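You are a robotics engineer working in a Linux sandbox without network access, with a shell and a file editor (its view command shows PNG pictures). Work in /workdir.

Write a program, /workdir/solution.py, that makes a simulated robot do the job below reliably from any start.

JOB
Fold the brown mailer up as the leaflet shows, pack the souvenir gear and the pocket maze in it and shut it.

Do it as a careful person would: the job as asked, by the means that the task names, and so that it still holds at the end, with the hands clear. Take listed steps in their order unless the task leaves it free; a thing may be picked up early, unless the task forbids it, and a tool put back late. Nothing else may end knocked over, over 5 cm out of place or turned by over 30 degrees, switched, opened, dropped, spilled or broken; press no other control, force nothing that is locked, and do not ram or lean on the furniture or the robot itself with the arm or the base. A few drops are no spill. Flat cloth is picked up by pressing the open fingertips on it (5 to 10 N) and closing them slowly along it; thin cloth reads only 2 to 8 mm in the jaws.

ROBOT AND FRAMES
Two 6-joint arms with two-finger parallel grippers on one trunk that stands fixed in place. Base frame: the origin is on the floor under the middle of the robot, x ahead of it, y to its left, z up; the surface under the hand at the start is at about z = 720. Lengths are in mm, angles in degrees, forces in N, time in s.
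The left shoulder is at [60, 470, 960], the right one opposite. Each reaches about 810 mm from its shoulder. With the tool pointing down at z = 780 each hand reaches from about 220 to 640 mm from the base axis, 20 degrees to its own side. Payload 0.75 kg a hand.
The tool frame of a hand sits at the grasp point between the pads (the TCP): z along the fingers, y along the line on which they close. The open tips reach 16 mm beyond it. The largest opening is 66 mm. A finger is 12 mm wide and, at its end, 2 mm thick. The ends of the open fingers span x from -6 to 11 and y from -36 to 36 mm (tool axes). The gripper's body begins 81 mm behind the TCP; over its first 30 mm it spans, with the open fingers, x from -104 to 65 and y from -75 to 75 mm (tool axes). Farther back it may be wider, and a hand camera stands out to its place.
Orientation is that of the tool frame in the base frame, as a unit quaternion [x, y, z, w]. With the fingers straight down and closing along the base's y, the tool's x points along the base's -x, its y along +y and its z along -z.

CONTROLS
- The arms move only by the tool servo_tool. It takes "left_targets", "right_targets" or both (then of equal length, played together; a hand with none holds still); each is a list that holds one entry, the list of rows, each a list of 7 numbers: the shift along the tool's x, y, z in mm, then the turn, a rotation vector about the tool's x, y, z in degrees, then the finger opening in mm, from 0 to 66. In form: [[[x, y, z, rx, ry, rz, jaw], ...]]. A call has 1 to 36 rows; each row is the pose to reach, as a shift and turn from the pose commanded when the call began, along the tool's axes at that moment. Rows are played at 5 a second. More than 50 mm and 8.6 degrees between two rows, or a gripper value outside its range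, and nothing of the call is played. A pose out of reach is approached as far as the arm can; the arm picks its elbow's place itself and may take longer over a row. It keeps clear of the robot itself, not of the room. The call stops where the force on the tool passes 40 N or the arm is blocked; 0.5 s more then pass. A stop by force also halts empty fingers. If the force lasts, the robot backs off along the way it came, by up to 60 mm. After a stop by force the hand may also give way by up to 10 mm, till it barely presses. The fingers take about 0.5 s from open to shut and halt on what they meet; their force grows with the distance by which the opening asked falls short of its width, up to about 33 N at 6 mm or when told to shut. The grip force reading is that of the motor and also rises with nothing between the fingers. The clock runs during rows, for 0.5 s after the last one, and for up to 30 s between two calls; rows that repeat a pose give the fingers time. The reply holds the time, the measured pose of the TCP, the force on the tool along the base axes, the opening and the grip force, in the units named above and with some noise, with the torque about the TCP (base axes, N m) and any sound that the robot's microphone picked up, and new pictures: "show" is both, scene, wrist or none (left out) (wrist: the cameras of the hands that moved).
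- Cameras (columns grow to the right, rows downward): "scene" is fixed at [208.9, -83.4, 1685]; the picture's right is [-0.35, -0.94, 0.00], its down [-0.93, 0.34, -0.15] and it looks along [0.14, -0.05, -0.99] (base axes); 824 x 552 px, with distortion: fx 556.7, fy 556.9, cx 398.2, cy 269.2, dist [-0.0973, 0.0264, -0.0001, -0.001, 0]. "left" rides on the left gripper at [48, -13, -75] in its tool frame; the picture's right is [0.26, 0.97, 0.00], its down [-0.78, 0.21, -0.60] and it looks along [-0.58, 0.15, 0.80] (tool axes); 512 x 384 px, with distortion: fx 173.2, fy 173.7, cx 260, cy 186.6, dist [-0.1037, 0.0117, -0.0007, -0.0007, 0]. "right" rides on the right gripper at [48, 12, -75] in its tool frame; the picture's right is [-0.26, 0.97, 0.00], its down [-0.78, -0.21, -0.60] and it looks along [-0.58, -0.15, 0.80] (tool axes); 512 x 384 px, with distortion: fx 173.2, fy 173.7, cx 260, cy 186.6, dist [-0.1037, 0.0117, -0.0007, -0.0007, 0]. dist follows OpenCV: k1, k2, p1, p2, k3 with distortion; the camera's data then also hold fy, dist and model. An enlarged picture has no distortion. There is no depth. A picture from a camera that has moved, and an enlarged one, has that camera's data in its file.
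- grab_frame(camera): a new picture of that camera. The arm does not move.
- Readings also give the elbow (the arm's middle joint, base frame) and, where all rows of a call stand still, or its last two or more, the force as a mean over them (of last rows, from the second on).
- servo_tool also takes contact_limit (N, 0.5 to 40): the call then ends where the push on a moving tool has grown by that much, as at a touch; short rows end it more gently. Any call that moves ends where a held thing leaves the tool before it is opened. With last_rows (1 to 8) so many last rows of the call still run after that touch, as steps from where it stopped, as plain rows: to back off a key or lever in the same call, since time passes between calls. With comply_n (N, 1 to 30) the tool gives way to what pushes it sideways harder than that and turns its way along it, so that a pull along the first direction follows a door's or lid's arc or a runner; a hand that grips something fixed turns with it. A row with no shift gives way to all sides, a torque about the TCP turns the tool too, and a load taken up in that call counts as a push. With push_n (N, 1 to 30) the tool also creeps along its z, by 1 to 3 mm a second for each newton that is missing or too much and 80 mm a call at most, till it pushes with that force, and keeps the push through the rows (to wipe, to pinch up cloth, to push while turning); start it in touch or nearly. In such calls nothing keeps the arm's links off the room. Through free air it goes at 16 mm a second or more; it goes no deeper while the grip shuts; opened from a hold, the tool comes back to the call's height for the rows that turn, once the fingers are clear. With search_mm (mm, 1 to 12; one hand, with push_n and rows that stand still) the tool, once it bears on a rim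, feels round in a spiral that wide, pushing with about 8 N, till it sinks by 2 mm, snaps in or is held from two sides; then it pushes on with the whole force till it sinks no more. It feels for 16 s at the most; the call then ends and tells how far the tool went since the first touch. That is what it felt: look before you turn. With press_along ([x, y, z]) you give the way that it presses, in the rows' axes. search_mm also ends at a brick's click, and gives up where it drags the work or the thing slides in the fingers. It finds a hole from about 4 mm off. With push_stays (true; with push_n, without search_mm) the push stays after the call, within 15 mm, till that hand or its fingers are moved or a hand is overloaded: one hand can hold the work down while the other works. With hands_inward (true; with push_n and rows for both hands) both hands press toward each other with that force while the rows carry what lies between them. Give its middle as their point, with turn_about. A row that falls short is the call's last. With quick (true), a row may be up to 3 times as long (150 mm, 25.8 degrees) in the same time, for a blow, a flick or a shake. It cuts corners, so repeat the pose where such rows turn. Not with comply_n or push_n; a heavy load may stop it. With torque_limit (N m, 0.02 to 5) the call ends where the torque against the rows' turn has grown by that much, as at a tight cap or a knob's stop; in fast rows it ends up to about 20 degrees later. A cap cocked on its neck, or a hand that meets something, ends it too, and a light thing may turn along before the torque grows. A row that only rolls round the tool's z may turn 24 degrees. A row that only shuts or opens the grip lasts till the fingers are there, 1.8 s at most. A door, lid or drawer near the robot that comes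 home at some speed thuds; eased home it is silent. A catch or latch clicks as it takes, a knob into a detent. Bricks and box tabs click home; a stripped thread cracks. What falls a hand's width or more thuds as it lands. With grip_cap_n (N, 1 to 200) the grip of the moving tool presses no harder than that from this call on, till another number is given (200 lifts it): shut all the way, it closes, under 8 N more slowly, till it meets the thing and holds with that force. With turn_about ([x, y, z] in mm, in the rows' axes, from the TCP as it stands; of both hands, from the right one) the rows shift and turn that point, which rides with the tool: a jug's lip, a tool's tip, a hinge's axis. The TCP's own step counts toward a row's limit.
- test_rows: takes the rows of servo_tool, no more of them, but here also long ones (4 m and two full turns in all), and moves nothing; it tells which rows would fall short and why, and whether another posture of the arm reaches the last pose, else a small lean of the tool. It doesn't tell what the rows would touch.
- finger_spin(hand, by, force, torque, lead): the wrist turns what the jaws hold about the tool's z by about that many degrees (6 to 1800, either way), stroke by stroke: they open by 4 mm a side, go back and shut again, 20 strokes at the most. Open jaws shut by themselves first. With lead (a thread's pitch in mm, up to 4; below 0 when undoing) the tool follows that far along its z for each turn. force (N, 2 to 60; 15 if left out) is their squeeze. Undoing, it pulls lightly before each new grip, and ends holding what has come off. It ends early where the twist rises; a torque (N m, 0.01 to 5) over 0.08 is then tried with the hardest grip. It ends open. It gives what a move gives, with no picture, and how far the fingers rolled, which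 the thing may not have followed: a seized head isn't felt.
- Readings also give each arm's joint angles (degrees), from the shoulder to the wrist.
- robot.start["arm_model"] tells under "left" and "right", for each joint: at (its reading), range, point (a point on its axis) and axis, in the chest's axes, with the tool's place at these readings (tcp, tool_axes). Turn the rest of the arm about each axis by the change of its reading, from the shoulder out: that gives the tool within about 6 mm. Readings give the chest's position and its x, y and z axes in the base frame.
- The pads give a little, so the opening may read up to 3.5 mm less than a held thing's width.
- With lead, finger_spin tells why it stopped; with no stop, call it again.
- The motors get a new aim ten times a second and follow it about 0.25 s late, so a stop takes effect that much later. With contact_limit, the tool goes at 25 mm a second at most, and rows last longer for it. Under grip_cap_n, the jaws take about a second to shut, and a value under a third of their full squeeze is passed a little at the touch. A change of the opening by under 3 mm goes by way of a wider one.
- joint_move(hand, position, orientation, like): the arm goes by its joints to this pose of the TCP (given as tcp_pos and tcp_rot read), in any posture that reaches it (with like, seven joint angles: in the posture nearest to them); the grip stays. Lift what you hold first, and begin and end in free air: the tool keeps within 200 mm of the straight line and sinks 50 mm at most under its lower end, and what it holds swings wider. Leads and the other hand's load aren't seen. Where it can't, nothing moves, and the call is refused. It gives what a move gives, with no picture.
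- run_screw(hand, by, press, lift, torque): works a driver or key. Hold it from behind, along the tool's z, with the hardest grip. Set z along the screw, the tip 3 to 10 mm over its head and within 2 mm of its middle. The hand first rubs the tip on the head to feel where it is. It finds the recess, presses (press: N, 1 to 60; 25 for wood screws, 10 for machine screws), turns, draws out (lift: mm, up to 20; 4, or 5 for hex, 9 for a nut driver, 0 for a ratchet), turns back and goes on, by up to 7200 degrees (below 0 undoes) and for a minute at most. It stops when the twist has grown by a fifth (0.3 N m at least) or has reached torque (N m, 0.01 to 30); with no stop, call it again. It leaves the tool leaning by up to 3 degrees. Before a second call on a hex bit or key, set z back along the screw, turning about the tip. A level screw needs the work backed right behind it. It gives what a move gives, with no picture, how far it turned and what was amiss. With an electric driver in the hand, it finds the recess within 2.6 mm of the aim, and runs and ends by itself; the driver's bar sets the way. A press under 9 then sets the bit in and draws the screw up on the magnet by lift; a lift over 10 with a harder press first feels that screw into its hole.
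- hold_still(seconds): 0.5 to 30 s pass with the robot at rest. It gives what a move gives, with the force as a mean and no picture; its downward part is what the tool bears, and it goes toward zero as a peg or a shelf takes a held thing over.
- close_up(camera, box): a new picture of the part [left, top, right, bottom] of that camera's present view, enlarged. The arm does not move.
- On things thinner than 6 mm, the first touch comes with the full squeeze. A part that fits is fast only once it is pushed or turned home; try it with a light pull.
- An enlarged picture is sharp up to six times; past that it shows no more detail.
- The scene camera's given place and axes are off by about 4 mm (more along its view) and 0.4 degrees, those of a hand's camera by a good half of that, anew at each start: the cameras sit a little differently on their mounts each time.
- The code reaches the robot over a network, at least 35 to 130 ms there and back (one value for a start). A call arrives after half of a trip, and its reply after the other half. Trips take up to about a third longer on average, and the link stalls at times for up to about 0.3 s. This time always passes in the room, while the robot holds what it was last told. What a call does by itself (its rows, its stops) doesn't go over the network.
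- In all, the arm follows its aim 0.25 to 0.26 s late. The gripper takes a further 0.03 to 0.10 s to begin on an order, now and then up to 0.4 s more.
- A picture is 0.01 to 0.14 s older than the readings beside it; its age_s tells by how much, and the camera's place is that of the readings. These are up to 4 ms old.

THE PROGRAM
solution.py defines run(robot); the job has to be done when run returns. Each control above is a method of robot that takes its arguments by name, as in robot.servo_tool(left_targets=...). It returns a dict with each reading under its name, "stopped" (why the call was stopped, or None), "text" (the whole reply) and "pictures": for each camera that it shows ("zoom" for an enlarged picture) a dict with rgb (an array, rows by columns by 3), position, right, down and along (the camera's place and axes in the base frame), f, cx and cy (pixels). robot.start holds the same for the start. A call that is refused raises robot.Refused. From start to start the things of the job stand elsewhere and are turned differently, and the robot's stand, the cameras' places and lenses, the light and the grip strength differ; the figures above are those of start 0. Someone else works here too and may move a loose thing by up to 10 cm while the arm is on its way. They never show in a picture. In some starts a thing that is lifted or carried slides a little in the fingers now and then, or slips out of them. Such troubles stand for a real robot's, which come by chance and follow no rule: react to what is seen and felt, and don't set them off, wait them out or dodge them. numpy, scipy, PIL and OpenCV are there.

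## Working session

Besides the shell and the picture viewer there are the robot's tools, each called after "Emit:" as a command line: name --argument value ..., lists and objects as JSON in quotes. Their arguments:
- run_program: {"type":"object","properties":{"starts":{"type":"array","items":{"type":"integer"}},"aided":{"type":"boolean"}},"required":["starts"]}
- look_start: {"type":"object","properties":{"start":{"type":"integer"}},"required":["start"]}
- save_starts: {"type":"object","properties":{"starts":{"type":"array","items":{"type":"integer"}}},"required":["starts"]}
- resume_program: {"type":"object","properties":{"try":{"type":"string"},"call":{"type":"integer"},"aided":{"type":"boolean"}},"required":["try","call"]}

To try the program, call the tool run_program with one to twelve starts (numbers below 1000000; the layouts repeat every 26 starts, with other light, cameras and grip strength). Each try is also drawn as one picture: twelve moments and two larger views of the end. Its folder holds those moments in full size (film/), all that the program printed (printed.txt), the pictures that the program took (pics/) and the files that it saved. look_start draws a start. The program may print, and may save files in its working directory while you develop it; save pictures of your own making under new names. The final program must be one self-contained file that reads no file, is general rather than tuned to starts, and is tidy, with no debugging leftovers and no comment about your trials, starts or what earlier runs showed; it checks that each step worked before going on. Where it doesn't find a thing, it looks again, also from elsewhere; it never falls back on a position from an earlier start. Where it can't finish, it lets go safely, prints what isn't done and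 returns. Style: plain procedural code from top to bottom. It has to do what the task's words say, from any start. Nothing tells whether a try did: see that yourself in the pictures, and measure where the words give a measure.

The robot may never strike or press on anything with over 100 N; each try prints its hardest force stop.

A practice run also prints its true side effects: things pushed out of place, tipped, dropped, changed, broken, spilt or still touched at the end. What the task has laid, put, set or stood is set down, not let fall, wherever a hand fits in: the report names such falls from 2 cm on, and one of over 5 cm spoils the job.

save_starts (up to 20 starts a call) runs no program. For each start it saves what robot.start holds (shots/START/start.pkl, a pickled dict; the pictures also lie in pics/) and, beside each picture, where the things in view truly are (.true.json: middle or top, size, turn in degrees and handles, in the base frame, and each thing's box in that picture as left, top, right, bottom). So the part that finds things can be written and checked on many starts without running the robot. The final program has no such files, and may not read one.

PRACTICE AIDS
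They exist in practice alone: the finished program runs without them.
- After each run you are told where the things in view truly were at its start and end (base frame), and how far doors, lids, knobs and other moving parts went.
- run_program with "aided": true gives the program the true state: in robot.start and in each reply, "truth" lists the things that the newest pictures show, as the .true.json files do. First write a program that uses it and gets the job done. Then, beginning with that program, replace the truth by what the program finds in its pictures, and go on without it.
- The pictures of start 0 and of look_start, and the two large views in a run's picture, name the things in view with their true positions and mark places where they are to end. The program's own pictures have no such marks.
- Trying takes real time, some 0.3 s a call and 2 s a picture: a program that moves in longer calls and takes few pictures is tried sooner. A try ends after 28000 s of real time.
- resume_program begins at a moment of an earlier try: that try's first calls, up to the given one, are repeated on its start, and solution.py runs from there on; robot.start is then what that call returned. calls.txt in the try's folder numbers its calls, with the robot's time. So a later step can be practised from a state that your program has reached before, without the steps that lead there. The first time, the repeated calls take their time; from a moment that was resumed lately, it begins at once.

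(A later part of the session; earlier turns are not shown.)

View /workdir/dev/sheet_081.png

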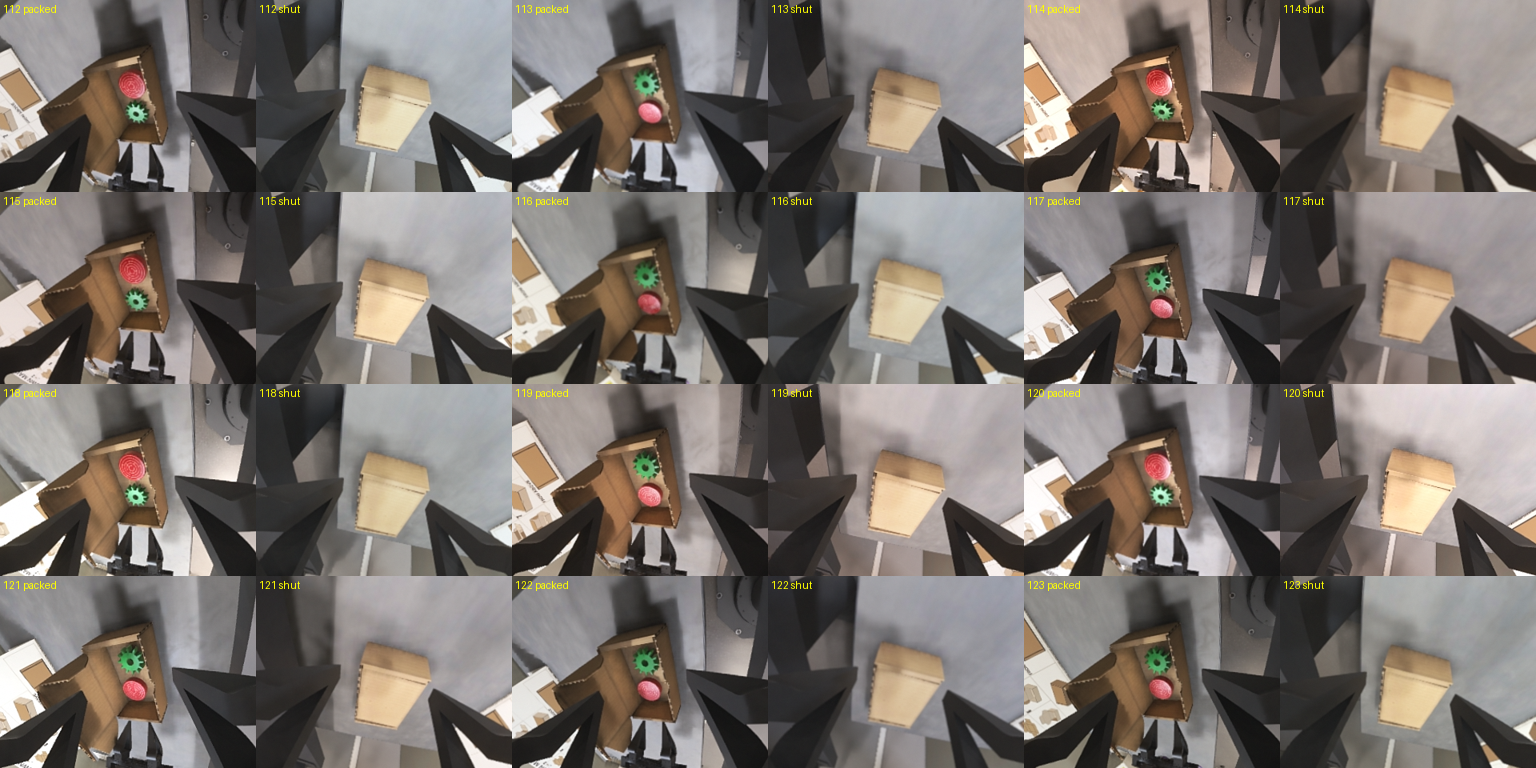

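Emit:
run_program --starts '[124,125,126,127,128,129,130,131,132,133,134,135]'

```text
start 124: the program ran to its end; ended at 1214 s after 568 calls; force stops 0; side effects: none; picture: runs/082_start124/film.png
truly, at the start (base frame, mm): brown mailer middle [305.0, 98.0, 721.0], turned -91.0 degrees; souvenir gear middle [334.0, -167.0, 728.0], turned -11.0 degrees; brown mailer inside top [309.0, 98.0, 723.0], turned -91.0 degrees; pocket maze middle [474.0, -200.0, 728.0], turned 162.0 degrees; brown mailer right inner wall middle [302.0, -85.0, 721.0], turned to 0.0 degrees (shut 90.0, open 0.0); brown mailer right wall top middle [303.0, -53.0, 721.0], turned to 0.0 degrees (shut 90.0, open 0.0); brown mailer right back ear middle [384.0, -11.0, 721.0], turned to 0.0 degrees (shut 90.0, open 0.0); brown mailer right outer wall middle [303.0, -20.0, 721.0], turned to -0.0 degrees (shut 90.0, open 0.0); brown mailer front wall middle [223.0, 99.0, 721.0], turned to 0.0 degrees (shut 90.0, open 0.0); brown mailer right lid wing middle [466.0, -3.0, 721.0], turned to 0.0 degrees (shut 90.0, open 0.0); brown mailer right front ear middle [223.0, -9.0, 721.0], turned to -0.0 degrees (shut 90.0, open 0.0); brown mailer back wall middle [387.0, 97.0, 721.0], turned to -0.0 degrees (shut 90.0, open 0.0); brown mailer left front ear middle [225.0, 207.0, 721.0], turned to -0.0 degrees (shut 90.0, open 0.0); brown mailer left outer wall middle [306.0, 216.0, 721.0], turned to -0.0 degrees (shut 90.0, open 0.0); brown mailer left back ear middle [387.0, 204.0, 721.0], turned to 0.0 degrees (shut 90.0, open 0.0); brown mailer left wall top middle [307.0, 248.0, 721.0], turned to 0.0 degrees (shut 90.0, open 0.0)
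truly, at the end (base frame, mm): brown mailer left wall top middle [334.0, 124.0, 781.0], turned to 83.3 degrees (shut 90.0, open 0.0); brown mailer left outer wall middle [334.0, 128.0, 751.0], turned to 89.6 degrees (shut 90.0, open 0.0); brown mailer left inner wall middle [334.0, 120.0, 752.0], turned to 95.9 degrees (shut 90.0, open 0.0); brown mailer left lid wing middle [335.0, 114.0, 757.0], turned to 94.7 degrees (shut 90.0, open 0.0); brown mailer right wall top middle [345.0, -46.0, 781.0], turned to 83.2 degrees (shut 90.0, open 0.0); purple lead middle [243.0, 505.0, 723.0]; brown mailer lid middle [339.0, 39.0, 778.0], turned to 91.3 degrees (shut 90.0, open 0.0); brown mailer right outer wall middle [345.0, -49.0, 751.0], turned to 89.6 degrees (shut 90.0, open 0.0); brown mailer right inner wall middle [344.0, -42.0, 752.0], turned to 96.0 degrees (shut 90.0, open 0.0); brown mailer tuck flap middle [289.0, 36.0, 750.0], turned to 88.3 degrees (shut 90.0, open 0.0); brown mailer front wall middle [286.0, 36.0, 751.0], turned to 89.0 degrees (shut 90.0, open 0.0); brown mailer back wall middle [391.0, 43.0, 751.0], turned to 91.3 degrees (shut 90.0, open 0.0); mailer leaflet middle [690.0, 87.0, 853.0], turned -85.0 degrees
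truly, parts that move: brown mailer right inner wall turns from 90 (shut) to 0 (open) degrees: 0 at the start, -0.2 to 108.7 on the way, 96 at the end; brown mailer right wall top turns from 90 (shut) to 0 (open) degrees: 0 at the start, 0 to 93.4 on the way, 83.2 at the end; brown mailer right back ear turns from 90 (shut) to 0 (open) degrees: 0 at the start, -19.1 to 140.2 on the way, 89.5 at the end; brown mailer right outer wall turns from 90 (shut) to 0 (open) degrees: -0 at the start, -0.2 to 90.5 on the way, 89.6 at the end; brown mailer front wall turns from 90 (shut) to 0 (open) degrees: 0 at the start, 0 to 144 on the way, 89 at the end; brown mailer right lid wing turns from 90 (shut) to 0 (open) degrees: 0 at the start, -1.1 to 158.3 on the way, 92.9 at the end; brown mailer right front ear turns from 90 (shut) to 0 (open) degrees: -0 at the start, -21.1 to 141.1 on the way, 89.4 at the end; brown mailer back wall turns from 90 (shut) to 0 (open) degrees: -0 at the start, -0.1 to 143 on the way, 91.3 at the end
Done.

start 125: the program ran to its end; ended at 1258 s after 588 calls; force stops 1, the hardest at 40 N; side effects: none; picture: runs/082_start125/film.png
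truly, at the start (base frame, mm): brown mailer middle [323.0, 22.0, 721.0], turned -90.0 degrees; souvenir gear middle [393.0, -141.0, 730.0], turned 8.0 degrees; brown mailer inside top [327.0, 22.0, 723.0], turned -90.0 degrees; pocket maze middle [571.0, -43.0, 731.0], turned 176.0 degrees; brown mailer left outer wall middle [322.0, 140.0, 722.0], turned to -0.0 degrees (shut 90.0, open 0.0); brown mailer right wall top middle [324.0, -129.0, 721.0], turned to 0.0 degrees (shut 90.0, open 0.0); brown mailer right inner wall middle [324.0, -161.0, 721.0], turned to -0.0 degrees (shut 90.0, open 0.0); brown mailer right outer wall middle [324.0, -96.0, 721.0], turned to -0.0 degrees (shut 90.0, open 0.0); brown mailer left back ear middle [402.0, 131.0, 722.0], turned to 0.0 degrees (shut 90.0, open 0.0); brown mailer left wall top middle [321.0, 173.0, 722.0], turned to -0.0 degrees (shut 90.0, open 0.0); brown mailer back wall middle [405.0, 23.0, 722.0], turned to 0.0 degrees (shut 90.0, open 0.0); brown mailer right back ear middle [404.0, -85.0, 722.0], turned to 0.0 degrees (shut 90.0, open 0.0); brown mailer left front ear middle [241.0, 129.0, 721.0], turned to -0.0 degrees (shut 90.0, open 0.0); brown mailer left inner wall middle [321.0, 205.0, 722.0], turned to -0.0 degrees (shut 90.0, open 0.0); brown mailer right front ear middle [243.0, -87.0, 721.0], turned to 0.0 degrees (shut 90.0, open 0.0); brown mailer front wall middle [241.0, 21.0, 721.0], turned to -0.0 degrees (shut 90.0, open 0.0)
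truly, at the end (base frame, mm): brown mailer left wall top middle [345.0, 126.0, 781.0], turned to 82.8 degrees (shut 90.0, open 0.0); brown mailer left outer wall middle [344.0, 129.0, 751.0], turned to 89.6 degrees (shut 90.0, open 0.0); brown mailer left inner wall middle [345.0, 122.0, 752.0], turned to 96.5 degrees (shut 90.0, open 0.0); brown mailer left lid wing middle [346.0, 117.0, 757.0], turned to 92.1 degrees (shut 90.0, open 0.0); brown mailer right wall top middle [352.0, -45.0, 781.0], turned to 83.5 degrees (shut 90.0, open 0.0); brown mailer lid middle [349.0, 41.0, 778.0], turned to 91.3 degrees (shut 90.0, open 0.0); brown mailer right outer wall middle [352.0, -48.0, 751.0], turned to 89.6 degrees (shut 90.0, open 0.0); brown mailer right inner wall middle [352.0, -41.0, 752.0], turned to 95.7 degrees (shut 90.0, open 0.0); brown mailer front wall middle [295.0, 38.0, 751.0], turned to 89.0 degrees (shut 90.0, open 0.0); brown mailer tuck flap middle [299.0, 38.0, 750.0], turned to 88.3 degrees (shut 90.0, open 0.0); brown mailer back wall middle [400.0, 43.0, 751.0], turned to 91.3 degrees (shut 90.0, open 0.0); purple plug middle [450.0, 568.0, 728.0], turned -90.0 degrees; purple lead middle [343.0, 605.0, 723.0]
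truly, parts that move: brown mailer left outer wall turns from 90 (shut) to 0 (open) degrees: -0 at the start, -0.2 to 90.5 on the way, 89.6 at the end; brown mailer right wall top turns from 90 (shut) to 0 (open) degrees: 0 at the start, -0.9 to 92.4 on the way, 83.5 at the end; brown mailer right inner wall turns from 90 (shut) to 0 (open) degrees: -0 at the start, -0.1 to 107.6 on the way, 95.7 at the end; brown mailer right outer wall turns from 90 (shut) to 0 (open) degrees: -0 at the start, -0.1 to 90.5 on the way, 89.6 at the end; brown mailer left back ear turns from 90 (shut) to 0 (open) degrees: 0 at the start, -17.1 to 137.6 on the way, 89.5 at the end; brown mailer left wall top turns from 90 (shut) to 0 (open) degrees: -0 at the start, -0 to 94.1 on the way, 82.8 at the end; brown mailer back wall turns from 90 (shut) to 0 (open) degrees: 0 at the start, -0.1 to 143.3 on the way, 91.3 at the end; brown mailer right back ear turns from 90 (shut) to 0 (open) degrees: 0 at the start, -19.7 to 139.2 on the way, 90 at the end
The step broke off: stopped in row 2 (left hand): the force on the tool passed its limit at 40 N (the readings are from after the stop); the commanded pose is now the measured one
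Done.

start 126: the program ran to its end; ended at 1345 s after 653 calls; force stops 0; side effects: none; picture: runs/082_start126/film.png
truly, at the start (base frame, mm): brown mailer middle [360.0, 27.0, 721.0], turned -127.0 degrees; souvenir gear middle [337.0, -220.0, 728.0], turned -133.0 degrees; brown mailer inside top [363.0, 25.0, 723.0], turned -127.0 degrees; pocket maze middle [448.0, -142.0, 731.0], turned -96.0 degrees; brown mailer front wall middle [295.0, 76.0, 722.0], turned to -0.0 degrees (shut 90.0, open 0.0); brown mailer left front ear middle [360.0, 162.0, 722.0], turned to -0.0 degrees (shut 90.0, open 0.0); brown mailer left outer wall middle [431.0, 121.0, 721.0], turned to -0.0 degrees (shut 90.0, open 0.0); brown mailer left wall top middle [450.0, 148.0, 722.0], turned to -0.0 degrees (shut 90.0, open 0.0); brown mailer left inner wall middle [470.0, 173.0, 722.0], turned to -0.0 degrees (shut 90.0, open 0.0); brown mailer back wall middle [426.0, -22.0, 721.0], turned to -0.0 degrees (shut 90.0, open 0.0); brown mailer right lid wing middle [431.0, -150.0, 721.0], turned to -0.0 degrees (shut 90.0, open 0.0); brown mailer left back ear middle [489.0, 65.0, 721.0], turned to 0.0 degrees (shut 90.0, open 0.0); brown mailer right front ear middle [231.0, -11.0, 721.0], turned to -0.0 degrees (shut 90.0, open 0.0); brown mailer right outer wall middle [289.0, -68.0, 721.0], turned to 0.0 degrees (shut 90.0, open 0.0); brown mailer right back ear middle [360.0, -108.0, 721.0], turned to 0.0 degrees (shut 90.0, open 0.0); brown mailer right wall top middle [269.0, -94.0, 721.0], turned to -0.0 degrees (shut 90.0, open 0.0)
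truly, at the end (base frame, mm): brown mailer left wall top middle [335.0, 125.0, 781.0], turned to 81.8 degrees (shut 90.0, open 0.0); brown mailer left outer wall middle [335.0, 128.0, 751.0], turned to 89.6 degrees (shut 90.0, open 0.0); brown mailer left inner wall middle [336.0, 121.0, 752.0], turned to 97.4 degrees (shut 90.0, open 0.0); brown mailer left lid wing middle [337.0, 116.0, 757.0], turned to 92.2 degrees (shut 90.0, open 0.0); purple plug middle [400.0, 468.0, 728.0], turned -90.0 degrees; brown mailer right wall top middle [348.0, -45.0, 781.0], turned to 83.2 degrees (shut 90.0, open 0.0); brown mailer lid middle [342.0, 40.0, 778.0], turned to 91.3 degrees (shut 90.0, open 0.0); brown mailer right outer wall middle [348.0, -48.0, 751.0], turned to 89.6 degrees (shut 90.0, open 0.0); brown mailer right inner wall middle [348.0, -41.0, 752.0], turned to 96.1 degrees (shut 90.0, open 0.0); brown mailer back wall middle [393.0, 44.0, 751.0], turned to 91.3 degrees (shut 90.0, open 0.0); brown mailer tuck flap middle [292.0, 36.0, 750.0], turned to 88.3 degrees (shut 90.0, open 0.0); brown mailer front wall middle [289.0, 36.0, 751.0], turned to 89.0 degrees (shut 90.0, open 0.0)
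truly, parts that move: brown mailer front wall turns from 90 (shut) to 0 (open) degrees: -0 at the start, -0 to 142.1 on the way, 89 at the end; brown mailer left front ear turns from 90 (shut) to 0 (open) degrees: -0 at the start, -15.1 to 134.7 on the way, 89.5 at the end; brown mailer left outer wall turns from 90 (shut) to 0 (open) degrees: -0 at the start, -0.2 to 90.5 on the way, 89.6 at the end; brown mailer left wall top turns from 90 (shut) to 0 (open) degrees: -0 at the start, -0 to 93.3 on the way, 81.8 at the end; brown mailer left inner wall turns from 90 (shut) to 0 (open) degrees: -0 at the start, -0 to 107.5 on the way, 97.4 at the end; brown mailer back wall turns from 90 (shut) to 0 (open) degrees: -0 at the start, -0.1 to 142.9 on the way, 91.3 at the end; brown mailer right lid wing turns from 90 (shut) to 0 (open) degrees: -0 at the start, -0.8 to 158.2 on the way, 92.9 at the end; brown mailer left back ear turns from 90 (shut) to 0 (open) degrees: 0 at the start, -16.1 to 136.2 on the way, 89.5 at the end
Done.

start 127: the program ran to its end; ended at 1196 s after 589 calls; force stops 0; side effects: none; picture: runs/082_start127/film.png
truly, at the start (base frame, mm): brown mailer middle [297.0, -27.0, 721.0], turned -95.0 degrees; souvenir gear middle [378.0, -250.0, 728.0], turned -75.0 degrees; brown mailer inside top [301.0, -27.0, 723.0], turned -95.0 degrees; pocket maze middle [591.0, -198.0, 728.0], turned 14.0 degrees; brown mailer right inner wall middle [280.0, -209.0, 721.0], turned to 0.0 degrees (shut 90.0, open 0.0); brown mailer left outer wall middle [308.0, 91.0, 721.0], turned to -0.0 degrees (shut 90.0, open 0.0); brown mailer front wall middle [216.0, -19.0, 721.0], turned to 0.0 degrees (shut 90.0, open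 0.0); brown mailer left front ear middle [227.0, 88.0, 721.0], turned to -0.0 degrees (shut 90.0, open 0.0); brown mailer right wall top middle [283.0, -177.0, 721.0], turned to 0.0 degrees (shut 90.0, open 0.0); brown mailer back wall middle [379.0, -34.0, 721.0], turned to -0.0 degrees (shut 90.0, open 0.0); brown mailer left wall top middle [311.0, 123.0, 721.0], turned to 0.0 degrees (shut 90.0, open 0.0); brown mailer left back ear middle [387.0, 73.0, 721.0], turned to 0.0 degrees (shut 90.0, open 0.0); brown mailer right back ear middle [367.0, -142.0, 721.0], turned to 0.0 degrees (shut 90.0, open 0.0); brown mailer right outer wall middle [286.0, -144.0, 721.0], turned to -0.0 degrees (shut 90.0, open 0.0); brown mailer left inner wall middle [314.0, 156.0, 721.0], turned to 0.0 degrees (shut 90.0, open 0.0); brown mailer right front ear middle [207.0, -127.0, 721.0], turned to -0.0 degrees (shut 90.0, open 0.0)
truly, at the end (base frame, mm): brown mailer left wall top middle [334.0, 124.0, 781.0], turned to 82.6 degrees (shut 90.0, open 0.0); brown mailer left outer wall middle [334.0, 127.0, 751.0], turned to 89.6 degrees (shut 90.0, open 0.0); brown mailer left inner wall middle [334.0, 120.0, 752.0], turned to 96.6 degrees (shut 90.0, open 0.0); brown mailer left lid wing middle [336.0, 114.0, 757.0], turned to 92.9 degrees (shut 90.0, open 0.0); purple plug middle [400.0, 468.0, 728.0], turned -90.0 degrees; purple lead middle [293.0, 505.0, 723.0]; brown mailer right wall top middle [352.0, -46.0, 781.0], turned to 84.3 degrees (shut 90.0, open 0.0); brown mailer lid middle [343.0, 39.0, 778.0], turned to 91.3 degrees (shut 90.0, open 0.0); brown mailer right outer wall middle [352.0, -49.0, 751.0], turned to 89.6 degrees (shut 90.0, open 0.0); brown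 mailer right inner wall middle [351.0, -42.0, 752.0], turned to 95.0 degrees (shut 90.0, open 0.0); brown mailer back wall middle [394.0, 44.0, 751.0], turned to 91.3 degrees (shut 90.0, open 0.0); brown mailer tuck flap middle [293.0, 34.0, 750.0], turned to 88.3 degrees (shut 90.0, open 0.0); brown mailer front wall middle [290.0, 33.0, 751.0], turned to 89.0 degrees (shut 90.0, open 0.0); purple plug middle [400.0, 542.0, 728.0], turned -90.0 degrees; blue plug middle [400.0, 603.0, 728.0], turned -90.0 degrees
truly, parts that move: brown mailer right inner wall turns from 90 (shut) to 0 (open) degrees: 0 at the start, 0 to 109.8 on the way, 95 at the end; brown mailer left outer wall turns from 90 (shut) to 0 (open) degrees: -0 at the start, -0.1 to 90.5 on the way, 89.6 at the end; brown mailer front wall turns from 90 (shut) to 0 (open) degrees: 0 at the start, 0 to 140 on the way, 89 at the end; brown mailer left front ear turns from 90 (shut) to 0 (open) degrees: -0 at the start, -10.8 to 138 on the way, 89.5 at the end; brown mailer right wall top turns from 90 (shut) to 0 (open) degrees: 0 at the start, 0 to 89.5 on the way, 84.3 at the end; brown mailer back wall turns from 90 (shut) to 0 (open) degrees: -0 at the start, -0.1 to 143.1 on the way, 91.3 at the end; brown mailer left wall top turns from 90 (shut) to 0 (open) degrees: 0 at the start, 0 to 91.2 on the way, 82.6 at the end; brown mailer left back ear turns from 90 (shut) to 0 (open) degrees: 0 at the start, -16.7 to 139.1 on the way, 89.5 at the end
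Done.

start 128: the program ran to its end; ended at 1182 s after 573 calls; force stops 0; side effects: none; picture: runs/082_start128/film.png
truly, at the start (base frame, mm): brown mailer middle [385.0, 130.0, 721.0], turned -87.0 degrees; souvenir gear middle [325.0, -133.0, 728.0], turned 99.0 degrees; brown mailer inside top [389.0, 130.0, 723.0], turned -87.0 degrees; pocket maze middle [504.0, -105.0, 728.0], turned 41.0 degrees; brown mailer left outer wall middle [379.0, 248.0, 721.0], turned to -0.0 degrees (shut 90.0, open 0.0); brown mailer left wall top middle [377.0, 281.0, 721.0], turned to 0.0 degrees (shut 90.0, open 0.0); brown mailer left back ear middle [460.0, 242.0, 721.0], turned to 0.0 degrees (shut 90.0, open 0.0); brown mailer left inner wall middle [375.0, 313.0, 721.0], turned to 0.0 degrees (shut 90.0, open 0.0); brown mailer left front ear middle [299.0, 234.0, 721.0], turned to -0.0 degrees (shut 90.0, open 0.0); brown mailer back wall middle [467.0, 134.0, 721.0], turned to -0.0 degrees (shut 90.0, open 0.0); brown mailer front wall middle [303.0, 126.0, 721.0], turned to 0.0 degrees (shut 90.0, open 0.0); brown mailer left lid wing middle [542.0, 237.0, 721.0], turned to 0.0 degrees (shut 90.0, open 0.0); brown mailer right inner wall middle [394.0, -53.0, 721.0], turned to 0.0 degrees (shut 90.0, open 0.0); brown mailer right wall top middle [392.0, -20.0, 721.0], turned to 0.0 degrees (shut 90.0, open 0.0); brown mailer lid middle [547.0, 138.0, 721.0], turned to -0.0 degrees (shut 90.0, open 0.0); brown mailer right outer wall middle [391.0, 12.0, 721.0], turned to -0.0 degrees (shut 90.0, open 0.0)
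truly, at the end (base frame, mm): brown mailer middle [345.0, 44.0, 721.0], turned -88.0 degrees; brown mailer left wall top middle [342.0, 129.0, 781.0], turned to 83.3 degrees (shut 90.0, open 0.0); brown mailer left outer wall middle [342.0, 133.0, 751.0], turned to 89.6 degrees (shut 90.0, open 0.0); brown mailer left inner wall middle [342.0, 126.0, 752.0], turned to 96.0 degrees (shut 90.0, open 0.0); brown mailer left lid wing middle [343.0, 120.0, 757.0], turned to 93.2 degrees (shut 90.0, open 0.0); brown mailer right wall top middle [349.0, -41.0, 781.0], turned to 82.7 degrees (shut 90.0, open 0.0); brown mailer lid middle [346.0, 44.0, 778.0], turned to 91.3 degrees (shut 90.0, open 0.0); brown mailer right outer wall middle [349.0, -44.0, 751.0], turned to 89.6 degrees (shut 90.0, open 0.0); brown mailer right inner wall middle [349.0, -37.0, 752.0], turned to 96.6 degrees (shut 90.0, open 0.0); brown mailer front wall middle [292.0, 42.0, 751.0], turned to 89.0 degrees (shut 90.0, open 0.0); brown mailer tuck flap middle [295.0, 42.0, 750.0], turned to 88.3 degrees (shut 90.0, open 0.0); brown mailer back wall middle [397.0, 46.0, 751.0], turned to 91.3 degrees (shut 90.0, open 0.0)
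truly, parts that move: brown mailer left outer wall turns from 90 (shut) to 0 (open) degrees: -0 at the start, -0.1 to 90.5 on the way, 89.6 at the end; brown mailer left wall top turns from 90 (shut) to 0 (open) degrees: 0 at the start, -0.8 to 95.8 on the way, 83.3 at the end; brown mailer left back ear turns from 90 (shut) to 0 (open) degrees: 0 at the start, -16.6 to 139.8 on the way, 89.5 at the end; brown mailer left inner wall turns from 90 (shut) to 0 (open) degrees: 0 at the start, -0.1 to 108.2 on the way, 96 at the end; brown mailer left front ear turns from 90 (shut) to 0 (open) degrees: -0 at the start, -18.5 to 141.5 on the way, 89.4 at the end; brown mailer back wall turns from 90 (shut) to 0 (open) degrees: -0 at the start, -0 to 143 on the way, 91.3 at the end; brown mailer front wall turns from 90 (shut) to 0 (open) degrees: 0 at the start, 0 to 143.1 on the way, 89 at the end; brown mailer left lid wing turns from 90 (shut) to 0 (open) degrees: 0 at the start, 0 to 158.7 on the way, 93.2 at the end
Done.

start 129: the program ran to its end; ended at 1224 s after 564 calls; force stops 0; side effects: none; picture: runs/082_start129/film.png
truly, at the start (base frame, mm): brown mailer middle [336.0, 153.0, 721.0], turned -106.0 degrees; souvenir gear middle [371.0, -122.0, 728.0], turned -50.0 degrees; brown mailer inside top [340.0, 152.0, 723.0], turned -106.0 degrees; pocket maze middle [258.0, -39.0, 731.0], turned 12.0 degrees; brown mailer right inner wall middle [285.0, -23.0, 721.0], turned to 0.0 degrees (shut 90.0, open 0.0); brown mailer right wall top middle [294.0, 8.0, 721.0], turned to -0.0 degrees (shut 90.0, open 0.0); brown mailer right outer wall middle [303.0, 40.0, 721.0], turned to -0.0 degrees (shut 90.0, open 0.0); brown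 mailer right back ear middle [383.0, 27.0, 721.0], turned to -0.0 degrees (shut 90.0, open 0.0); brown mailer right front ear middle [228.0, 72.0, 721.0], turned to -0.0 degrees (shut 90.0, open 0.0); brown mailer left inner wall middle [387.0, 329.0, 721.0], turned to 0.0 degrees (shut 90.0, open 0.0); brown mailer left wall top middle [378.0, 298.0, 721.0], turned to 0.0 degrees (shut 90.0, open 0.0); brown mailer left back ear middle [443.0, 234.0, 721.0], turned to 0.0 degrees (shut 90.0, open 0.0); brown mailer left outer wall middle [369.0, 266.0, 721.0], turned to 0.0 degrees (shut 90.0, open 0.0); brown mailer right lid wing middle [465.0, 13.0, 721.0], turned to 0.0 degrees (shut 90.0, open 0.0); brown mailer left lid wing middle [520.0, 202.0, 721.0], turned to 0.0 degrees (shut 90.0, open 0.0); brown mailer left front ear middle [288.0, 279.0, 721.0], turned to -0.0 degrees (shut 90.0, open 0.0)
truly, at the end (base frame, mm): brown mailer left wall top middle [327.0, 127.0, 781.0], turned to 83.7 degrees (shut 90.0, open 0.0); brown mailer left outer wall middle [327.0, 131.0, 751.0], turned to 89.6 degrees (shut 90.0, open 0.0); brown mailer left inner wall middle [327.0, 124.0, 752.0], turned to 95.5 degrees (shut 90.0, open 0.0); brown mailer left lid wing middle [329.0, 117.0, 757.0], turned to 95.1 degrees (shut 90.0, open 0.0); brown mailer right wall top middle [339.0, -43.0, 781.0], turned to 85.0 degrees (shut 90.0, open 0.0); brown mailer lid middle [333.0, 42.0, 778.0], turned to 91.3 degrees (shut 90.0, open 0.0); brown mailer right outer wall middle [339.0, -46.0, 751.0], turned to 89.5 degrees (shut 90.0, open 0.0); brown mailer right inner wall middle [339.0, -39.0, 752.0], turned to 94.3 degrees (shut 90.0, open 0.0); brown mailer back wall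 middle [385.0, 46.0, 751.0], turned to 91.3 degrees (shut 90.0, open 0.0); brown mailer right lid wing middle [339.0, -33.0, 757.0], turned to 94.6 degrees (shut 90.0, open 0.0); brown mailer tuck flap middle [283.0, 39.0, 750.0], turned to 88.3 degrees (shut 90.0, open 0.0); brown mailer front wall middle [280.0, 39.0, 751.0], turned to 89.0 degrees (shut 90.0, open 0.0); purple plug middle [400.0, 568.0, 728.0], turned -90.0 degrees; purple lead middle [293.0, 605.0, 723.0]; purple plug middle [400.0, 642.0, 728.0], turned -90.0 degrees; mailer leaflet middle [738.0, 184.0, 853.0], turned -95.0 degrees
truly, parts that move: brown mailer right inner wall turns from 90 (shut) to 0 (open) degrees: 0 at the start, 0 to 109.3 on the way, 94.3 at the end; brown mailer right wall top turns from 90 (shut) to 0 (open) degrees: -0 at the start, -0 to 91.8 on the way, 85 at the end; brown mailer right outer wall turns from 90 (shut) to 0 (open) degrees: -0 at the start, -0.2 to 90.6 on the way, 89.5 at the end; brown mailer right back ear turns from 90 (shut) to 0 (open) degrees: -0 at the start, -19.1 to 138.7 on the way, 89.5 at the end; brown mailer right front ear turns from 90 (shut) to 0 (open) degrees: -0 at the start, -19.4 to 145.1 on the way, 89.4 at the end; brown mailer left inner wall turns from 90 (shut) to 0 (open) degrees: 0 at the start, -0.1 to 108.4 on the way, 95.5 at the end; brown mailer left wall top turns from 90 (shut) to 0 (open) degrees: 0 at the start, 0 to 93.1 on the way, 83.7 at the end; brown mailer left back ear turns from 90 (shut) to 0 (open) degrees: 0 at the start, -16.2 to 138.2 on the way, 89.5 at the end
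Done.

start 130: the program ran to its end; ended at 1272 s after 614 calls; force stops 1, the hardest at 40 N; side effects: none; picture: runs/082_start130/film.png
truly, at the start (base frame, mm): brown mailer middle [318.0, -67.0, 721.0], turned -59.0 degrees; souvenir gear middle [303.0, -281.0, 728.0], turned 103.0 degrees; brown mailer inside top [321.0, -65.0, 723.0], turned -59.0 degrees; pocket maze middle [506.0, -253.0, 728.0], turned -45.0 degrees; brown mailer back wall middle [388.0, -25.0, 721.0], turned to -0.0 degrees (shut 90.0, open 0.0); brown mailer left back ear middle [331.0, 67.0, 721.0], turned to 0.0 degrees (shut 90.0, open 0.0); brown mailer left lid wing middle [406.0, 101.0, 721.0], turned to 0.0 degrees (shut 90.0, open 0.0); brown mailer left outer wall middle [257.0, 34.0, 721.0], turned to -0.0 degrees (shut 90.0, open 0.0); brown mailer lid middle [457.0, 17.0, 721.0], turned to -0.0 degrees (shut 90.0, open 0.0); brown mailer left wall top middle [240.0, 62.0, 721.0], turned to 0.0 degrees (shut 90.0, open 0.0); brown mailer left inner wall middle [223.0, 89.0, 721.0], turned to 0.0 degrees (shut 90.0, open 0.0); brown mailer right back ear middle [443.0, -118.0, 721.0], turned to 0.0 degrees (shut 90.0, open 0.0); brown mailer front wall middle [248.0, -110.0, 721.0], turned to 0.0 degrees (shut 90.0, open 0.0); brown mailer left front ear middle [193.0, -17.0, 721.0], turned to -0.0 degrees (shut 90.0, open 0.0); brown mailer tuck flap middle [522.0, 56.0, 721.0], turned to -0.0 degrees (shut 90.0, open 0.0); brown mailer right lid wing middle [508.0, -68.0, 721.0], turned to 0.0 degrees (shut 90.0, open 0.0)
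truly, at the end (base frame, mm): purple plug middle [350.0, 418.0, 728.0], turned -90.0 degrees; brown mailer left wall top middle [343.0, 122.0, 781.0], turned to 83.3 degrees (shut 90.0, open 0.0); brown mailer left outer wall middle [343.0, 126.0, 751.0], turned to 89.6 degrees (shut 90.0, open 0.0); brown mailer left inner wall middle [343.0, 119.0, 752.0], turned to 96.0 degrees (shut 90.0, open 0.0); brown mailer left lid wing middle [344.0, 113.0, 757.0], turned to 93.0 degrees (shut 90.0, open 0.0); purple lead middle [243.0, 455.0, 723.0]; purple plug middle [350.0, 492.0, 728.0], turned -90.0 degrees; brown mailer right wall top middle [347.0, -48.0, 781.0], turned to 83.1 degrees (shut 90.0, open 0.0); brown mailer lid middle [345.0, 37.0, 778.0], turned to 91.3 degrees (shut 90.0, open 0.0); brown mailer right outer wall middle [347.0, -51.0, 751.0], turned to 89.6 degrees (shut 90.0, open 0.0); brown mailer right inner wall middle [347.0, -44.0, 752.0], turned to 96.1 degrees (shut 90.0, open 0.0); brown mailer right lid wing middle [348.0, -39.0, 757.0], turned to 92.2 degrees (shut 90.0, open 0.0); brown mailer front wall middle [292.0, 36.0, 751.0], turned to 89.0 degrees (shut 90.0, open 0.0); brown mailer tuck flap middle [295.0, 36.0, 750.0], turned to 88.3 degrees (shut 90.0, open 0.0); blue plug middle [350.0, 553.0, 728.0], turned -90.0 degrees; brown mailer back wall middle [397.0, 38.0, 751.0], turned to 91.3 degrees (shut 90.0, open 0.0)
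truly, parts that move: brown mailer back wall turns from 90 (shut) to 0 (open) degrees: -0 at the start, -0.2 to 142.8 on the way, 91.3 at the end; brown mailer left back ear turns from 90 (shut) to 0 (open) degrees: 0 at the start, -15.7 to 137.3 on the way, 89.5 at the end; brown mailer left lid wing turns from 90 (shut) to 0 (open) degrees: 0 at the start, 0 to 158.8 on the way, 93 at the end; brown mailer left outer wall turns from 90 (shut) to 0 (open) degrees: -0 at the start, -0.2 to 90.5 on the way, 89.6 at the end; brown mailer lid turns from 90 (shut) to 0 (open) degrees: -0 at the start, -3.2 to 91.4 on the way, 91.3 at the end; brown mailer left wall top turns from 90 (shut) to 0 (open) degrees: 0 at the start, 0 to 95.9 on the way, 83.3 at the end; brown mailer left inner wall turns from 90 (shut) to 0 (open) degrees: 0 at the start, -0.1 to 108.8 on the way, 96 at the end; brown mailer right back ear turns from 90 (shut) to 0 (open) degrees: 0 at the start, -18.6 to 139.5 on the way, 89.5 at the end
The step broke off: stopped in row 7 (left hand): the force on the tool passed its limit at 40 N (the readings are from after the stop); the commanded pose is now the measured one
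Done.

start 131: the program ran to its end; ended at 1292 s after 637 calls; force stops 1, the hardest at 40 N; side effects: none; picture: runs/082_start131/film.png
truly, at the start (base frame, mm): brown mailer middle [388.0, 223.0, 721.0], turned -64.0 degrees; souvenir gear middle [458.0, -71.0, 728.0], turned -57.0 degrees; brown mailer inside top [391.0, 224.0, 723.0], turned -64.0 degrees; pocket maze middle [569.0, 41.0, 728.0], turned 149.0 degrees; brown mailer left back ear middle [414.0, 355.0, 721.0], turned to 0.0 degrees (shut 90.0, open 0.0); brown mailer back wall middle [462.0, 258.0, 721.0], turned to -0.0 degrees (shut 90.0, open 0.0); brown mailer left lid wing middle [492.0, 382.0, 721.0], turned to 0.0 degrees (shut 90.0, open 0.0); brown mailer lid middle [534.0, 293.0, 721.0], turned to -0.0 degrees (shut 90.0, open 0.0); brown mailer left outer wall middle [337.0, 329.0, 721.0], turned to -0.0 degrees (shut 90.0, open 0.0); brown mailer left wall top middle [322.0, 359.0, 721.0], turned to 0.0 degrees (shut 90.0, open 0.0); brown mailer tuck flap middle [603.0, 326.0, 721.0], turned to -0.0 degrees (shut 90.0, open 0.0); brown mailer left inner wall middle [308.0, 388.0, 721.0], turned to 0.0 degrees (shut 90.0, open 0.0); brown mailer right back ear middle [507.0, 160.0, 721.0], turned to 0.0 degrees (shut 90.0, open 0.0); brown mailer right lid wing middle [577.0, 204.0, 721.0], turned to 0.0 degrees (shut 90.0, open 0.0); brown mailer right front ear middle [362.0, 91.0, 721.0], turned to -0.0 degrees (shut 90.0, open 0.0); brown mailer right inner wall middle [467.0, 58.0, 721.0], turned to 0.0 degrees (shut 90.0, open 0.0)
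truly, at the end (base frame, mm): brown mailer left wall top middle [340.0, 127.0, 781.0], turned to 82.4 degrees (shut 90.0, open 0.0); brown mailer left outer wall middle [340.0, 130.0, 751.0], turned to 89.6 degrees (shut 90.0, open 0.0); brown mailer left inner wall middle [340.0, 123.0, 752.0], turned to 96.8 degrees (shut 90.0, open 0.0); brown mailer left lid wing middle [342.0, 118.0, 757.0], turned to 93.6 degrees (shut 90.0, open 0.0); brown mailer right wall top middle [350.0, -43.0, 781.0], turned to 83.2 degrees (shut 90.0, open 0.0); brown mailer lid middle [346.0, 42.0, 778.0], turned to 91.3 degrees (shut 90.0, open 0.0); brown mailer right outer wall middle [351.0, -46.0, 751.0], turned to 89.6 degrees (shut 90.0, open 0.0); brown mailer right inner wall middle [350.0, -39.0, 752.0], turned to 96.0 degrees (shut 90.0, open 0.0); brown mailer front wall middle [292.0, 39.0, 751.0], turned to 89.0 degrees (shut 90.0, open 0.0); brown mailer tuck flap middle [295.0, 39.0, 750.0], turned to 88.3 degrees (shut 90.0, open 0.0); brown mailer right lid wing middle [351.0, -34.0, 757.0], turned to 91.8 degrees (shut 90.0, open 0.0); brown mailer back wall middle [397.0, 45.0, 751.0], turned to 91.3 degrees (shut 90.0, open 0.0); purple plug middle [450.0, 618.0, 728.0], turned -90.0 degrees; purple lead middle [343.0, 655.0, 723.0]
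truly, parts that move: brown mailer left back ear turns from 90 (shut) to 0 (open) degrees: 0 at the start, -16.4 to 137.7 on the way, 89.5 at the end; brown mailer back wall turns from 90 (shut) to 0 (open) degrees: -0 at the start, -0 to 143.1 on the way, 91.3 at the end; brown mailer left lid wing turns from 90 (shut) to 0 (open) degrees: 0 at the start, 0 to 158.6 on the way, 93.6 at the end; brown mailer lid turns from 90 (shut) to 0 (open) degrees: -0 at the start, -3 to 91.3 on the way, 91.3 at the end; brown mailer left outer wall turns from 90 (shut) to 0 (open) degrees: -0 at the start, -0.2 to 90.6 on the way, 89.6 at the end; brown mailer left wall top turns from 90 (shut) to 0 (open) degrees: 0 at the start, 0 to 90.8 on the way, 82.4 at the end; brown mailer tuck flap turns from 90 (shut) to 0 (open) degrees: -0 at the start, -0 to 122.2 on the way, 88.3 at the end; brown mailer left inner wall turns from 90 (shut) to 0 (open) degrees: 0 at the start, 0 to 108.5 on the way, 96.8 at the end
The step broke off: stopped in row 24 (left hand): the force on the tool passed its limit at 40 N (the readings are from after the stop); the commanded pose is now the measured one
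Done.

start 132: the program ran to its end; ended at 1205 s after 585 calls; force stops 0; side effects: none; picture: runs/082_start132/film.png
truly, at the start (base frame, mm): brown mailer middle [335.0, 81.0, 721.0], turned -109.0 degrees; souvenir gear middle [293.0, -111.0, 731.0], turned -66.0 degrees; brown mailer inside top [339.0, 79.0, 723.0], turned -109.0 degrees; pocket maze middle [559.0, -127.0, 728.0], turned -70.0 degrees; brown mailer left front ear middle [294.0, 209.0, 721.0], turned to -0.0 degrees (shut 90.0, open 0.0); brown mailer left outer wall middle [373.0, 192.0, 721.0], turned to 0.0 degrees (shut 90.0, open 0.0); brown mailer front wall middle [258.0, 107.0, 722.0], turned to -0.0 degrees (shut 90.0, open 0.0); brown mailer right back ear middle [377.0, -47.0, 721.0], turned to -0.0 degrees (shut 90.0, open 0.0); brown mailer right inner wall middle [276.0, -93.0, 721.0], turned to 0.0 degrees (shut 90.0, open 0.0); brown mailer left wall top middle [384.0, 223.0, 721.0], turned to 0.0 degrees (shut 90.0, open 0.0); brown mailer right lid wing middle [458.0, -65.0, 721.0], turned to 0.0 degrees (shut 90.0, open 0.0); brown mailer right wall top middle [287.0, -62.0, 721.0], turned to 0.0 degrees (shut 90.0, open 0.0); brown mailer left inner wall middle [394.0, 254.0, 721.0], turned to 0.0 degrees (shut 90.0, open 0.0); brown mailer left back ear middle [446.0, 157.0, 721.0], turned to 0.0 degrees (shut 90.0, open 0.0); brown mailer right outer wall middle [297.0, -31.0, 721.0], turned to -0.0 degrees (shut 90.0, open 0.0); brown mailer back wall middle [413.0, 54.0, 721.0], turned to -0.0 degrees (shut 90.0, open 0.0)
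truly, at the end (base frame, mm): brown mailer middle [342.0, 36.0, 721.0], turned -88.0 degrees; brown mailer left wall top middle [339.0, 121.0, 781.0], turned to 83.2 degrees (shut 90.0, open 0.0); brown mailer left outer wall middle [339.0, 124.0, 751.0], turned to 89.6 degrees (shut 90.0, open 0.0); brown mailer left inner wall middle [339.0, 117.0, 752.0], turned to 96.0 degrees (shut 90.0, open 0.0); brown mailer left lid wing middle [340.0, 112.0, 757.0], turned to 92.7 degrees (shut 90.0, open 0.0); brown mailer right wall top middle [345.0, -50.0, 781.0], turned to 83.7 degrees (shut 90.0, open 0.0); brown mailer lid middle [342.0, 36.0, 778.0], turned to 91.3 degrees (shut 90.0, open 0.0); brown mailer right outer wall middle [345.0, -53.0, 751.0], turned to 89.6 degrees (shut 90.0, open 0.0); brown mailer right inner wall middle [344.0, -46.0, 752.0], turned to 95.5 degrees (shut 90.0, open 0.0); brown mailer right lid wing middle [345.0, -40.0, 757.0], turned to 92.7 degrees (shut 90.0, open 0.0); brown mailer front wall middle [289.0, 34.0, 751.0], turned to 89.0 degrees (shut 90.0, open 0.0); brown mailer tuck flap middle [292.0, 34.0, 750.0], turned to 88.3 degrees (shut 90.0, open 0.0); brown mailer back wall middle [394.0, 37.0, 751.0], turned to 91.3 degrees (shut 90.0, open 0.0); purple plug middle [400.0, 568.0, 728.0], turned -90.0 degrees; purple lead middle [293.0, 605.0, 723.0]; purple plug middle [400.0, 642.0, 728.0], turned -90.0 degrees
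truly, parts that move: brown mailer left front ear turns from 90 (shut) to 0 (open) degrees: -0 at the start, -18.3 to 139.2 on the way, 89.4 at the end; brown mailer left outer wall turns from 90 (shut) to 0 (open) degrees: 0 at the start, -0.2 to 90.5 on the way, 89.6 at the end; brown mailer front wall turns from 90 (shut) to 0 (open) degrees: -0 at the start, -0 to 143 on the way, 89 at the end; brown mailer right back ear turns from 90 (shut) to 0 (open) degrees: -0 at the start, -18.7 to 139.7 on the way, 89.5 at the end; brown mailer right inner wall turns from 90 (shut) to 0 (open) degrees: 0 at the start, -0.2 to 108.6 on the way, 95.5 at the end; brown mailer left wall top turns from 90 (shut) to 0 (open) degrees: 0 at the start, 0 to 94.1 on the way, 83.2 at the end; brown mailer right lid wing turns from 90 (shut) to 0 (open) degrees: 0 at the start, -1 to 157.6 on the way, 92.7 at the end; brown mailer right wall top turns from 90 (shut) to 0 (open) degrees: 0 at the start, 0 to 91.7 on the way, 83.7 at the end
Done.

start 133: the program ran to its end; ended at 1230 s after 576 calls; force stops 0; side effects: none; picture: runs/082_start133/film.png
truly, at the start (base frame, mm): brown mailer middle [299.0, 157.0, 721.0], turned -68.0 degrees; souvenir gear middle [404.0, -101.0, 728.0], turned 23.0 degrees; brown mailer inside top [303.0, 159.0, 723.0], turned -68.0 degrees; pocket maze middle [526.0, -83.0, 728.0], turned 65.0 degrees; brown mailer right inner wall middle [368.0, -13.0, 721.0], turned to 0.0 degrees (shut 90.0, open 0.0); brown mailer right wall top middle [356.0, 17.0, 721.0], turned to 0.0 degrees (shut 90.0, open 0.0); brown mailer right front ear middle [265.0, 27.0, 721.0], turned to -0.0 degrees (shut 90.0, open 0.0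); brown mailer right outer wall middle [344.0, 48.0, 721.0], turned to -0.0 degrees (shut 90.0, open 0.0); brown mailer back wall middle [376.0, 188.0, 721.0], turned to -0.0 degrees (shut 90.0, open 0.0); brown mailer left back ear middle [333.0, 287.0, 721.0], turned to 0.0 degrees (shut 90.0, open 0.0); brown mailer lid middle [450.0, 218.0, 721.0], turned to -0.0 degrees (shut 90.0, open 0.0); brown mailer left outer wall middle [255.0, 266.0, 721.0], turned to -0.0 degrees (shut 90.0, open 0.0); brown mailer left lid wing middle [413.0, 310.0, 721.0], turned to 0.0 degrees (shut 90.0, open 0.0); brown mailer right back ear middle [415.0, 87.0, 721.0], turned to 0.0 degrees (shut 90.0, open 0.0); brown mailer left wall top middle [243.0, 297.0, 721.0], turned to 0.0 degrees (shut 90.0, open 0.0); brown mailer left inner wall middle [230.0, 327.0, 721.0], turned to 0.0 degrees (shut 90.0, open 0.0)
truly, at the end (base frame, mm): brown mailer left wall top middle [338.0, 127.0, 781.0], turned to 82.1 degrees (shut 90.0, open 0.0); brown mailer left outer wall middle [338.0, 130.0, 751.0], turned to 89.6 degrees (shut 90.0, open 0.0); brown mailer left inner wall middle [338.0, 123.0, 752.0], turned to 97.2 degrees (shut 90.0, open 0.0); brown mailer left lid wing middle [339.0, 117.0, 757.0], turned to 94.8 degrees (shut 90.0, open 0.0); brown mailer lid middle [344.0, 42.0, 778.0], turned to 91.3 degrees (shut 90.0, open 0.0); brown mailer right wall top middle [350.0, -43.0, 781.0], turned to 83.4 degrees (shut 90.0, open 0.0); brown mailer right outer wall middle [350.0, -47.0, 751.0], turned to 89.6 degrees (shut 90.0, open 0.0); brown mailer front wall middle [291.0, 38.0, 751.0], turned to 89.0 degrees (shut 90.0, open 0.0); brown mailer tuck flap middle [294.0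, 38.0, 750.0], turned to 88.3 degrees (shut 90.0, open 0.0); brown mailer right inner wall middle [350.0, -40.0, 752.0], turned to 95.8 degrees (shut 90.0, open 0.0); purple lead middle [293.0, 605.0, 723.0]
truly, parts that move: brown mailer right inner wall turns from 90 (shut) to 0 (open) degrees: 0 at the start, 0 to 108.9 on the way, 95.8 at the end; brown mailer right wall top turns from 90 (shut) to 0 (open) degrees: 0 at the start, 0 to 87.4 on the way, 83.4 at the end; brown mailer right front ear turns from 90 (shut) to 0 (open) degrees: -0 at the start, -11.7 to 140.3 on the way, 89.4 at the end; brown mailer right outer wall turns from 90 (shut) to 0 (open) degrees: -0 at the start, -0.2 to 90.5 on the way, 89.6 at the end; brown mailer back wall turns from 90 (shut) to 0 (open) degrees: -0 at the start, -0.1 to 143.2 on the way, 91.3 at the end; brown mailer left back ear turns from 90 (shut) to 0 (open) degrees: 0 at the start, -16.7 to 135.3 on the way, 89.5 at the end; brown mailer lid turns from 90 (shut) to 0 (open) degrees: -0 at the start, -2.9 to 91.3 on the way, 91.3 at the end; brown mailer left outer wall turns from 90 (shut) to 0 (open) degrees: -0 at the start, -0.3 to 90.6 on the way, 89.6 at the end
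Done.

start 134: the program ran to its end; ended at 1221 s after 599 calls; force stops 0; side effects: none; picture: runs/082_start134/film.png
truly, at the start (base frame, mm): brown mailer middle [325.0, -11.0, 721.0], turned -58.0 degrees; souvenir gear middle [286.0, -186.0, 730.0], turned 99.0 degrees; brown mailer inside top [328.0, -9.0, 723.0], turned -58.0 degrees; pocket maze middle [531.0, -117.0, 728.0], turned -58.0 degrees; brown mailer left back ear middle [335.0, 124.0, 721.0], turned to 0.0 degrees (shut 90.0, open 0.0); brown mailer back wall middle [394.0, 33.0, 721.0], turned to -0.0 degrees (shut 90.0, open 0.0); brown mailer left outer wall middle [262.0, 89.0, 721.0], turned to -0.0 degrees (shut 90.0, open 0.0); brown mailer right inner wall middle [423.0, -165.0, 721.0], turned to 0.0 degrees (shut 90.0, open 0.0); brown mailer left lid wing middle [410.0, 160.0, 721.0], turned to 0.0 degrees (shut 90.0, open 0.0); brown mailer left wall top middle [244.0, 117.0, 721.0], turned to 0.0 degrees (shut 90.0, open 0.0); brown mailer right wall top middle [406.0, -138.0, 721.0], turned to 0.0 degrees (shut 90.0, open 0.0); brown mailer lid middle [462.0, 76.0, 721.0], turned to -0.0 degrees (shut 90.0, open 0.0); brown mailer right front ear middle [315.0, -145.0, 721.0], turned to -0.0 degrees (shut 90.0, open 0.0); brown mailer left inner wall middle [227.0, 144.0, 721.0], turned to 0.0 degrees (shut 90.0, open 0.0); brown mailer right outer wall middle [388.0, -110.0, 721.0], turned to -0.0 degrees (shut 90.0, open 0.0); brown mailer left front ear middle [199.0, 37.0, 721.0], turned to -0.0 degrees (shut 90.0, open 0.0)
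truly, at the end (base frame, mm): brown mailer left wall top middle [330.0, 125.0, 781.0], turned to 83.0 degrees (shut 90.0, open 0.0); brown mailer left outer wall middle [330.0, 128.0, 751.0], turned to 89.6 degrees (shut 90.0, open 0.0); brown mailer left inner wall middle [330.0, 121.0, 752.0], turned to 96.3 degrees (shut 90.0, open 0.0); brown mailer left lid wing middle [332.0, 115.0, 757.0], turned to 94.5 degrees (shut 90.0, open 0.0); brown mailer right wall top middle [347.0, -45.0, 781.0], turned to 82.5 degrees (shut 90.0, open 0.0); brown mailer lid middle [339.0, 40.0, 778.0], turned to 91.3 degrees (shut 90.0, open 0.0); purple plug middle [400.0, 518.0, 728.0], turned -90.0 degrees; brown mailer right outer wall middle [347.0, -48.0, 751.0], turned to 89.6 degrees (shut 90.0, open 0.0); brown mailer right inner wall middle [346.0, -41.0, 752.0], turned to 96.8 degrees (shut 90.0, open 0.0); brown mailer back wall middle [390.0, 45.0, 751.0], turned to 91.3 degrees (shut 90.0, open 0.0); brown mailer tuck flap middle [289.0, 35.0, 750.0], turned to 88.3 degrees (shut 90.0, open 0.0); brown mailer front wall middle [286.0, 35.0, 751.0], turned to 89.0 degrees (shut 90.0, open 0.0)
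truly, parts that move: brown mailer left back ear turns from 90 (shut) to 0 (open) degrees: 0 at the start, -17.7 to 136.3 on the way, 89.5 at the end; brown mailer back wall turns from 90 (shut) to 0 (open) degrees: -0 at the start, -0.1 to 143.4 on the way, 91.3 at the end; brown mailer left outer wall turns from 90 (shut) to 0 (open) degrees: -0 at the start, -0.2 to 90.5 on the way, 89.6 at the end; brown mailer right inner wall turns from 90 (shut) to 0 (open) degrees: 0 at the start, 0 to 109 on the way, 96.8 at the end; brown mailer left lid wing turns from 90 (shut) to 0 (open) degrees: 0 at the start, 0 to 160.8 on the way, 94.5 at the end; brown mailer left wall top turns from 90 (shut) to 0 (open) degrees: 0 at the start, 0 to 94.2 on the way, 83 at the end; brown mailer right wall top turns from 90 (shut) to 0 (open) degrees: 0 at the start, 0 to 82.5 on the way, 82.5 at the end; brown mailer lid turns from 90 (shut) to 0 (open) degrees: -0 at the start, -2.9 to 91.3 on the way, 91.3 at the end
Done.

start 135: the program ran to its end; ended at 1281 s after 601 calls; force stops 1, the hardest at 40 N; side effects: none; picture: runs/082_start135/film.png
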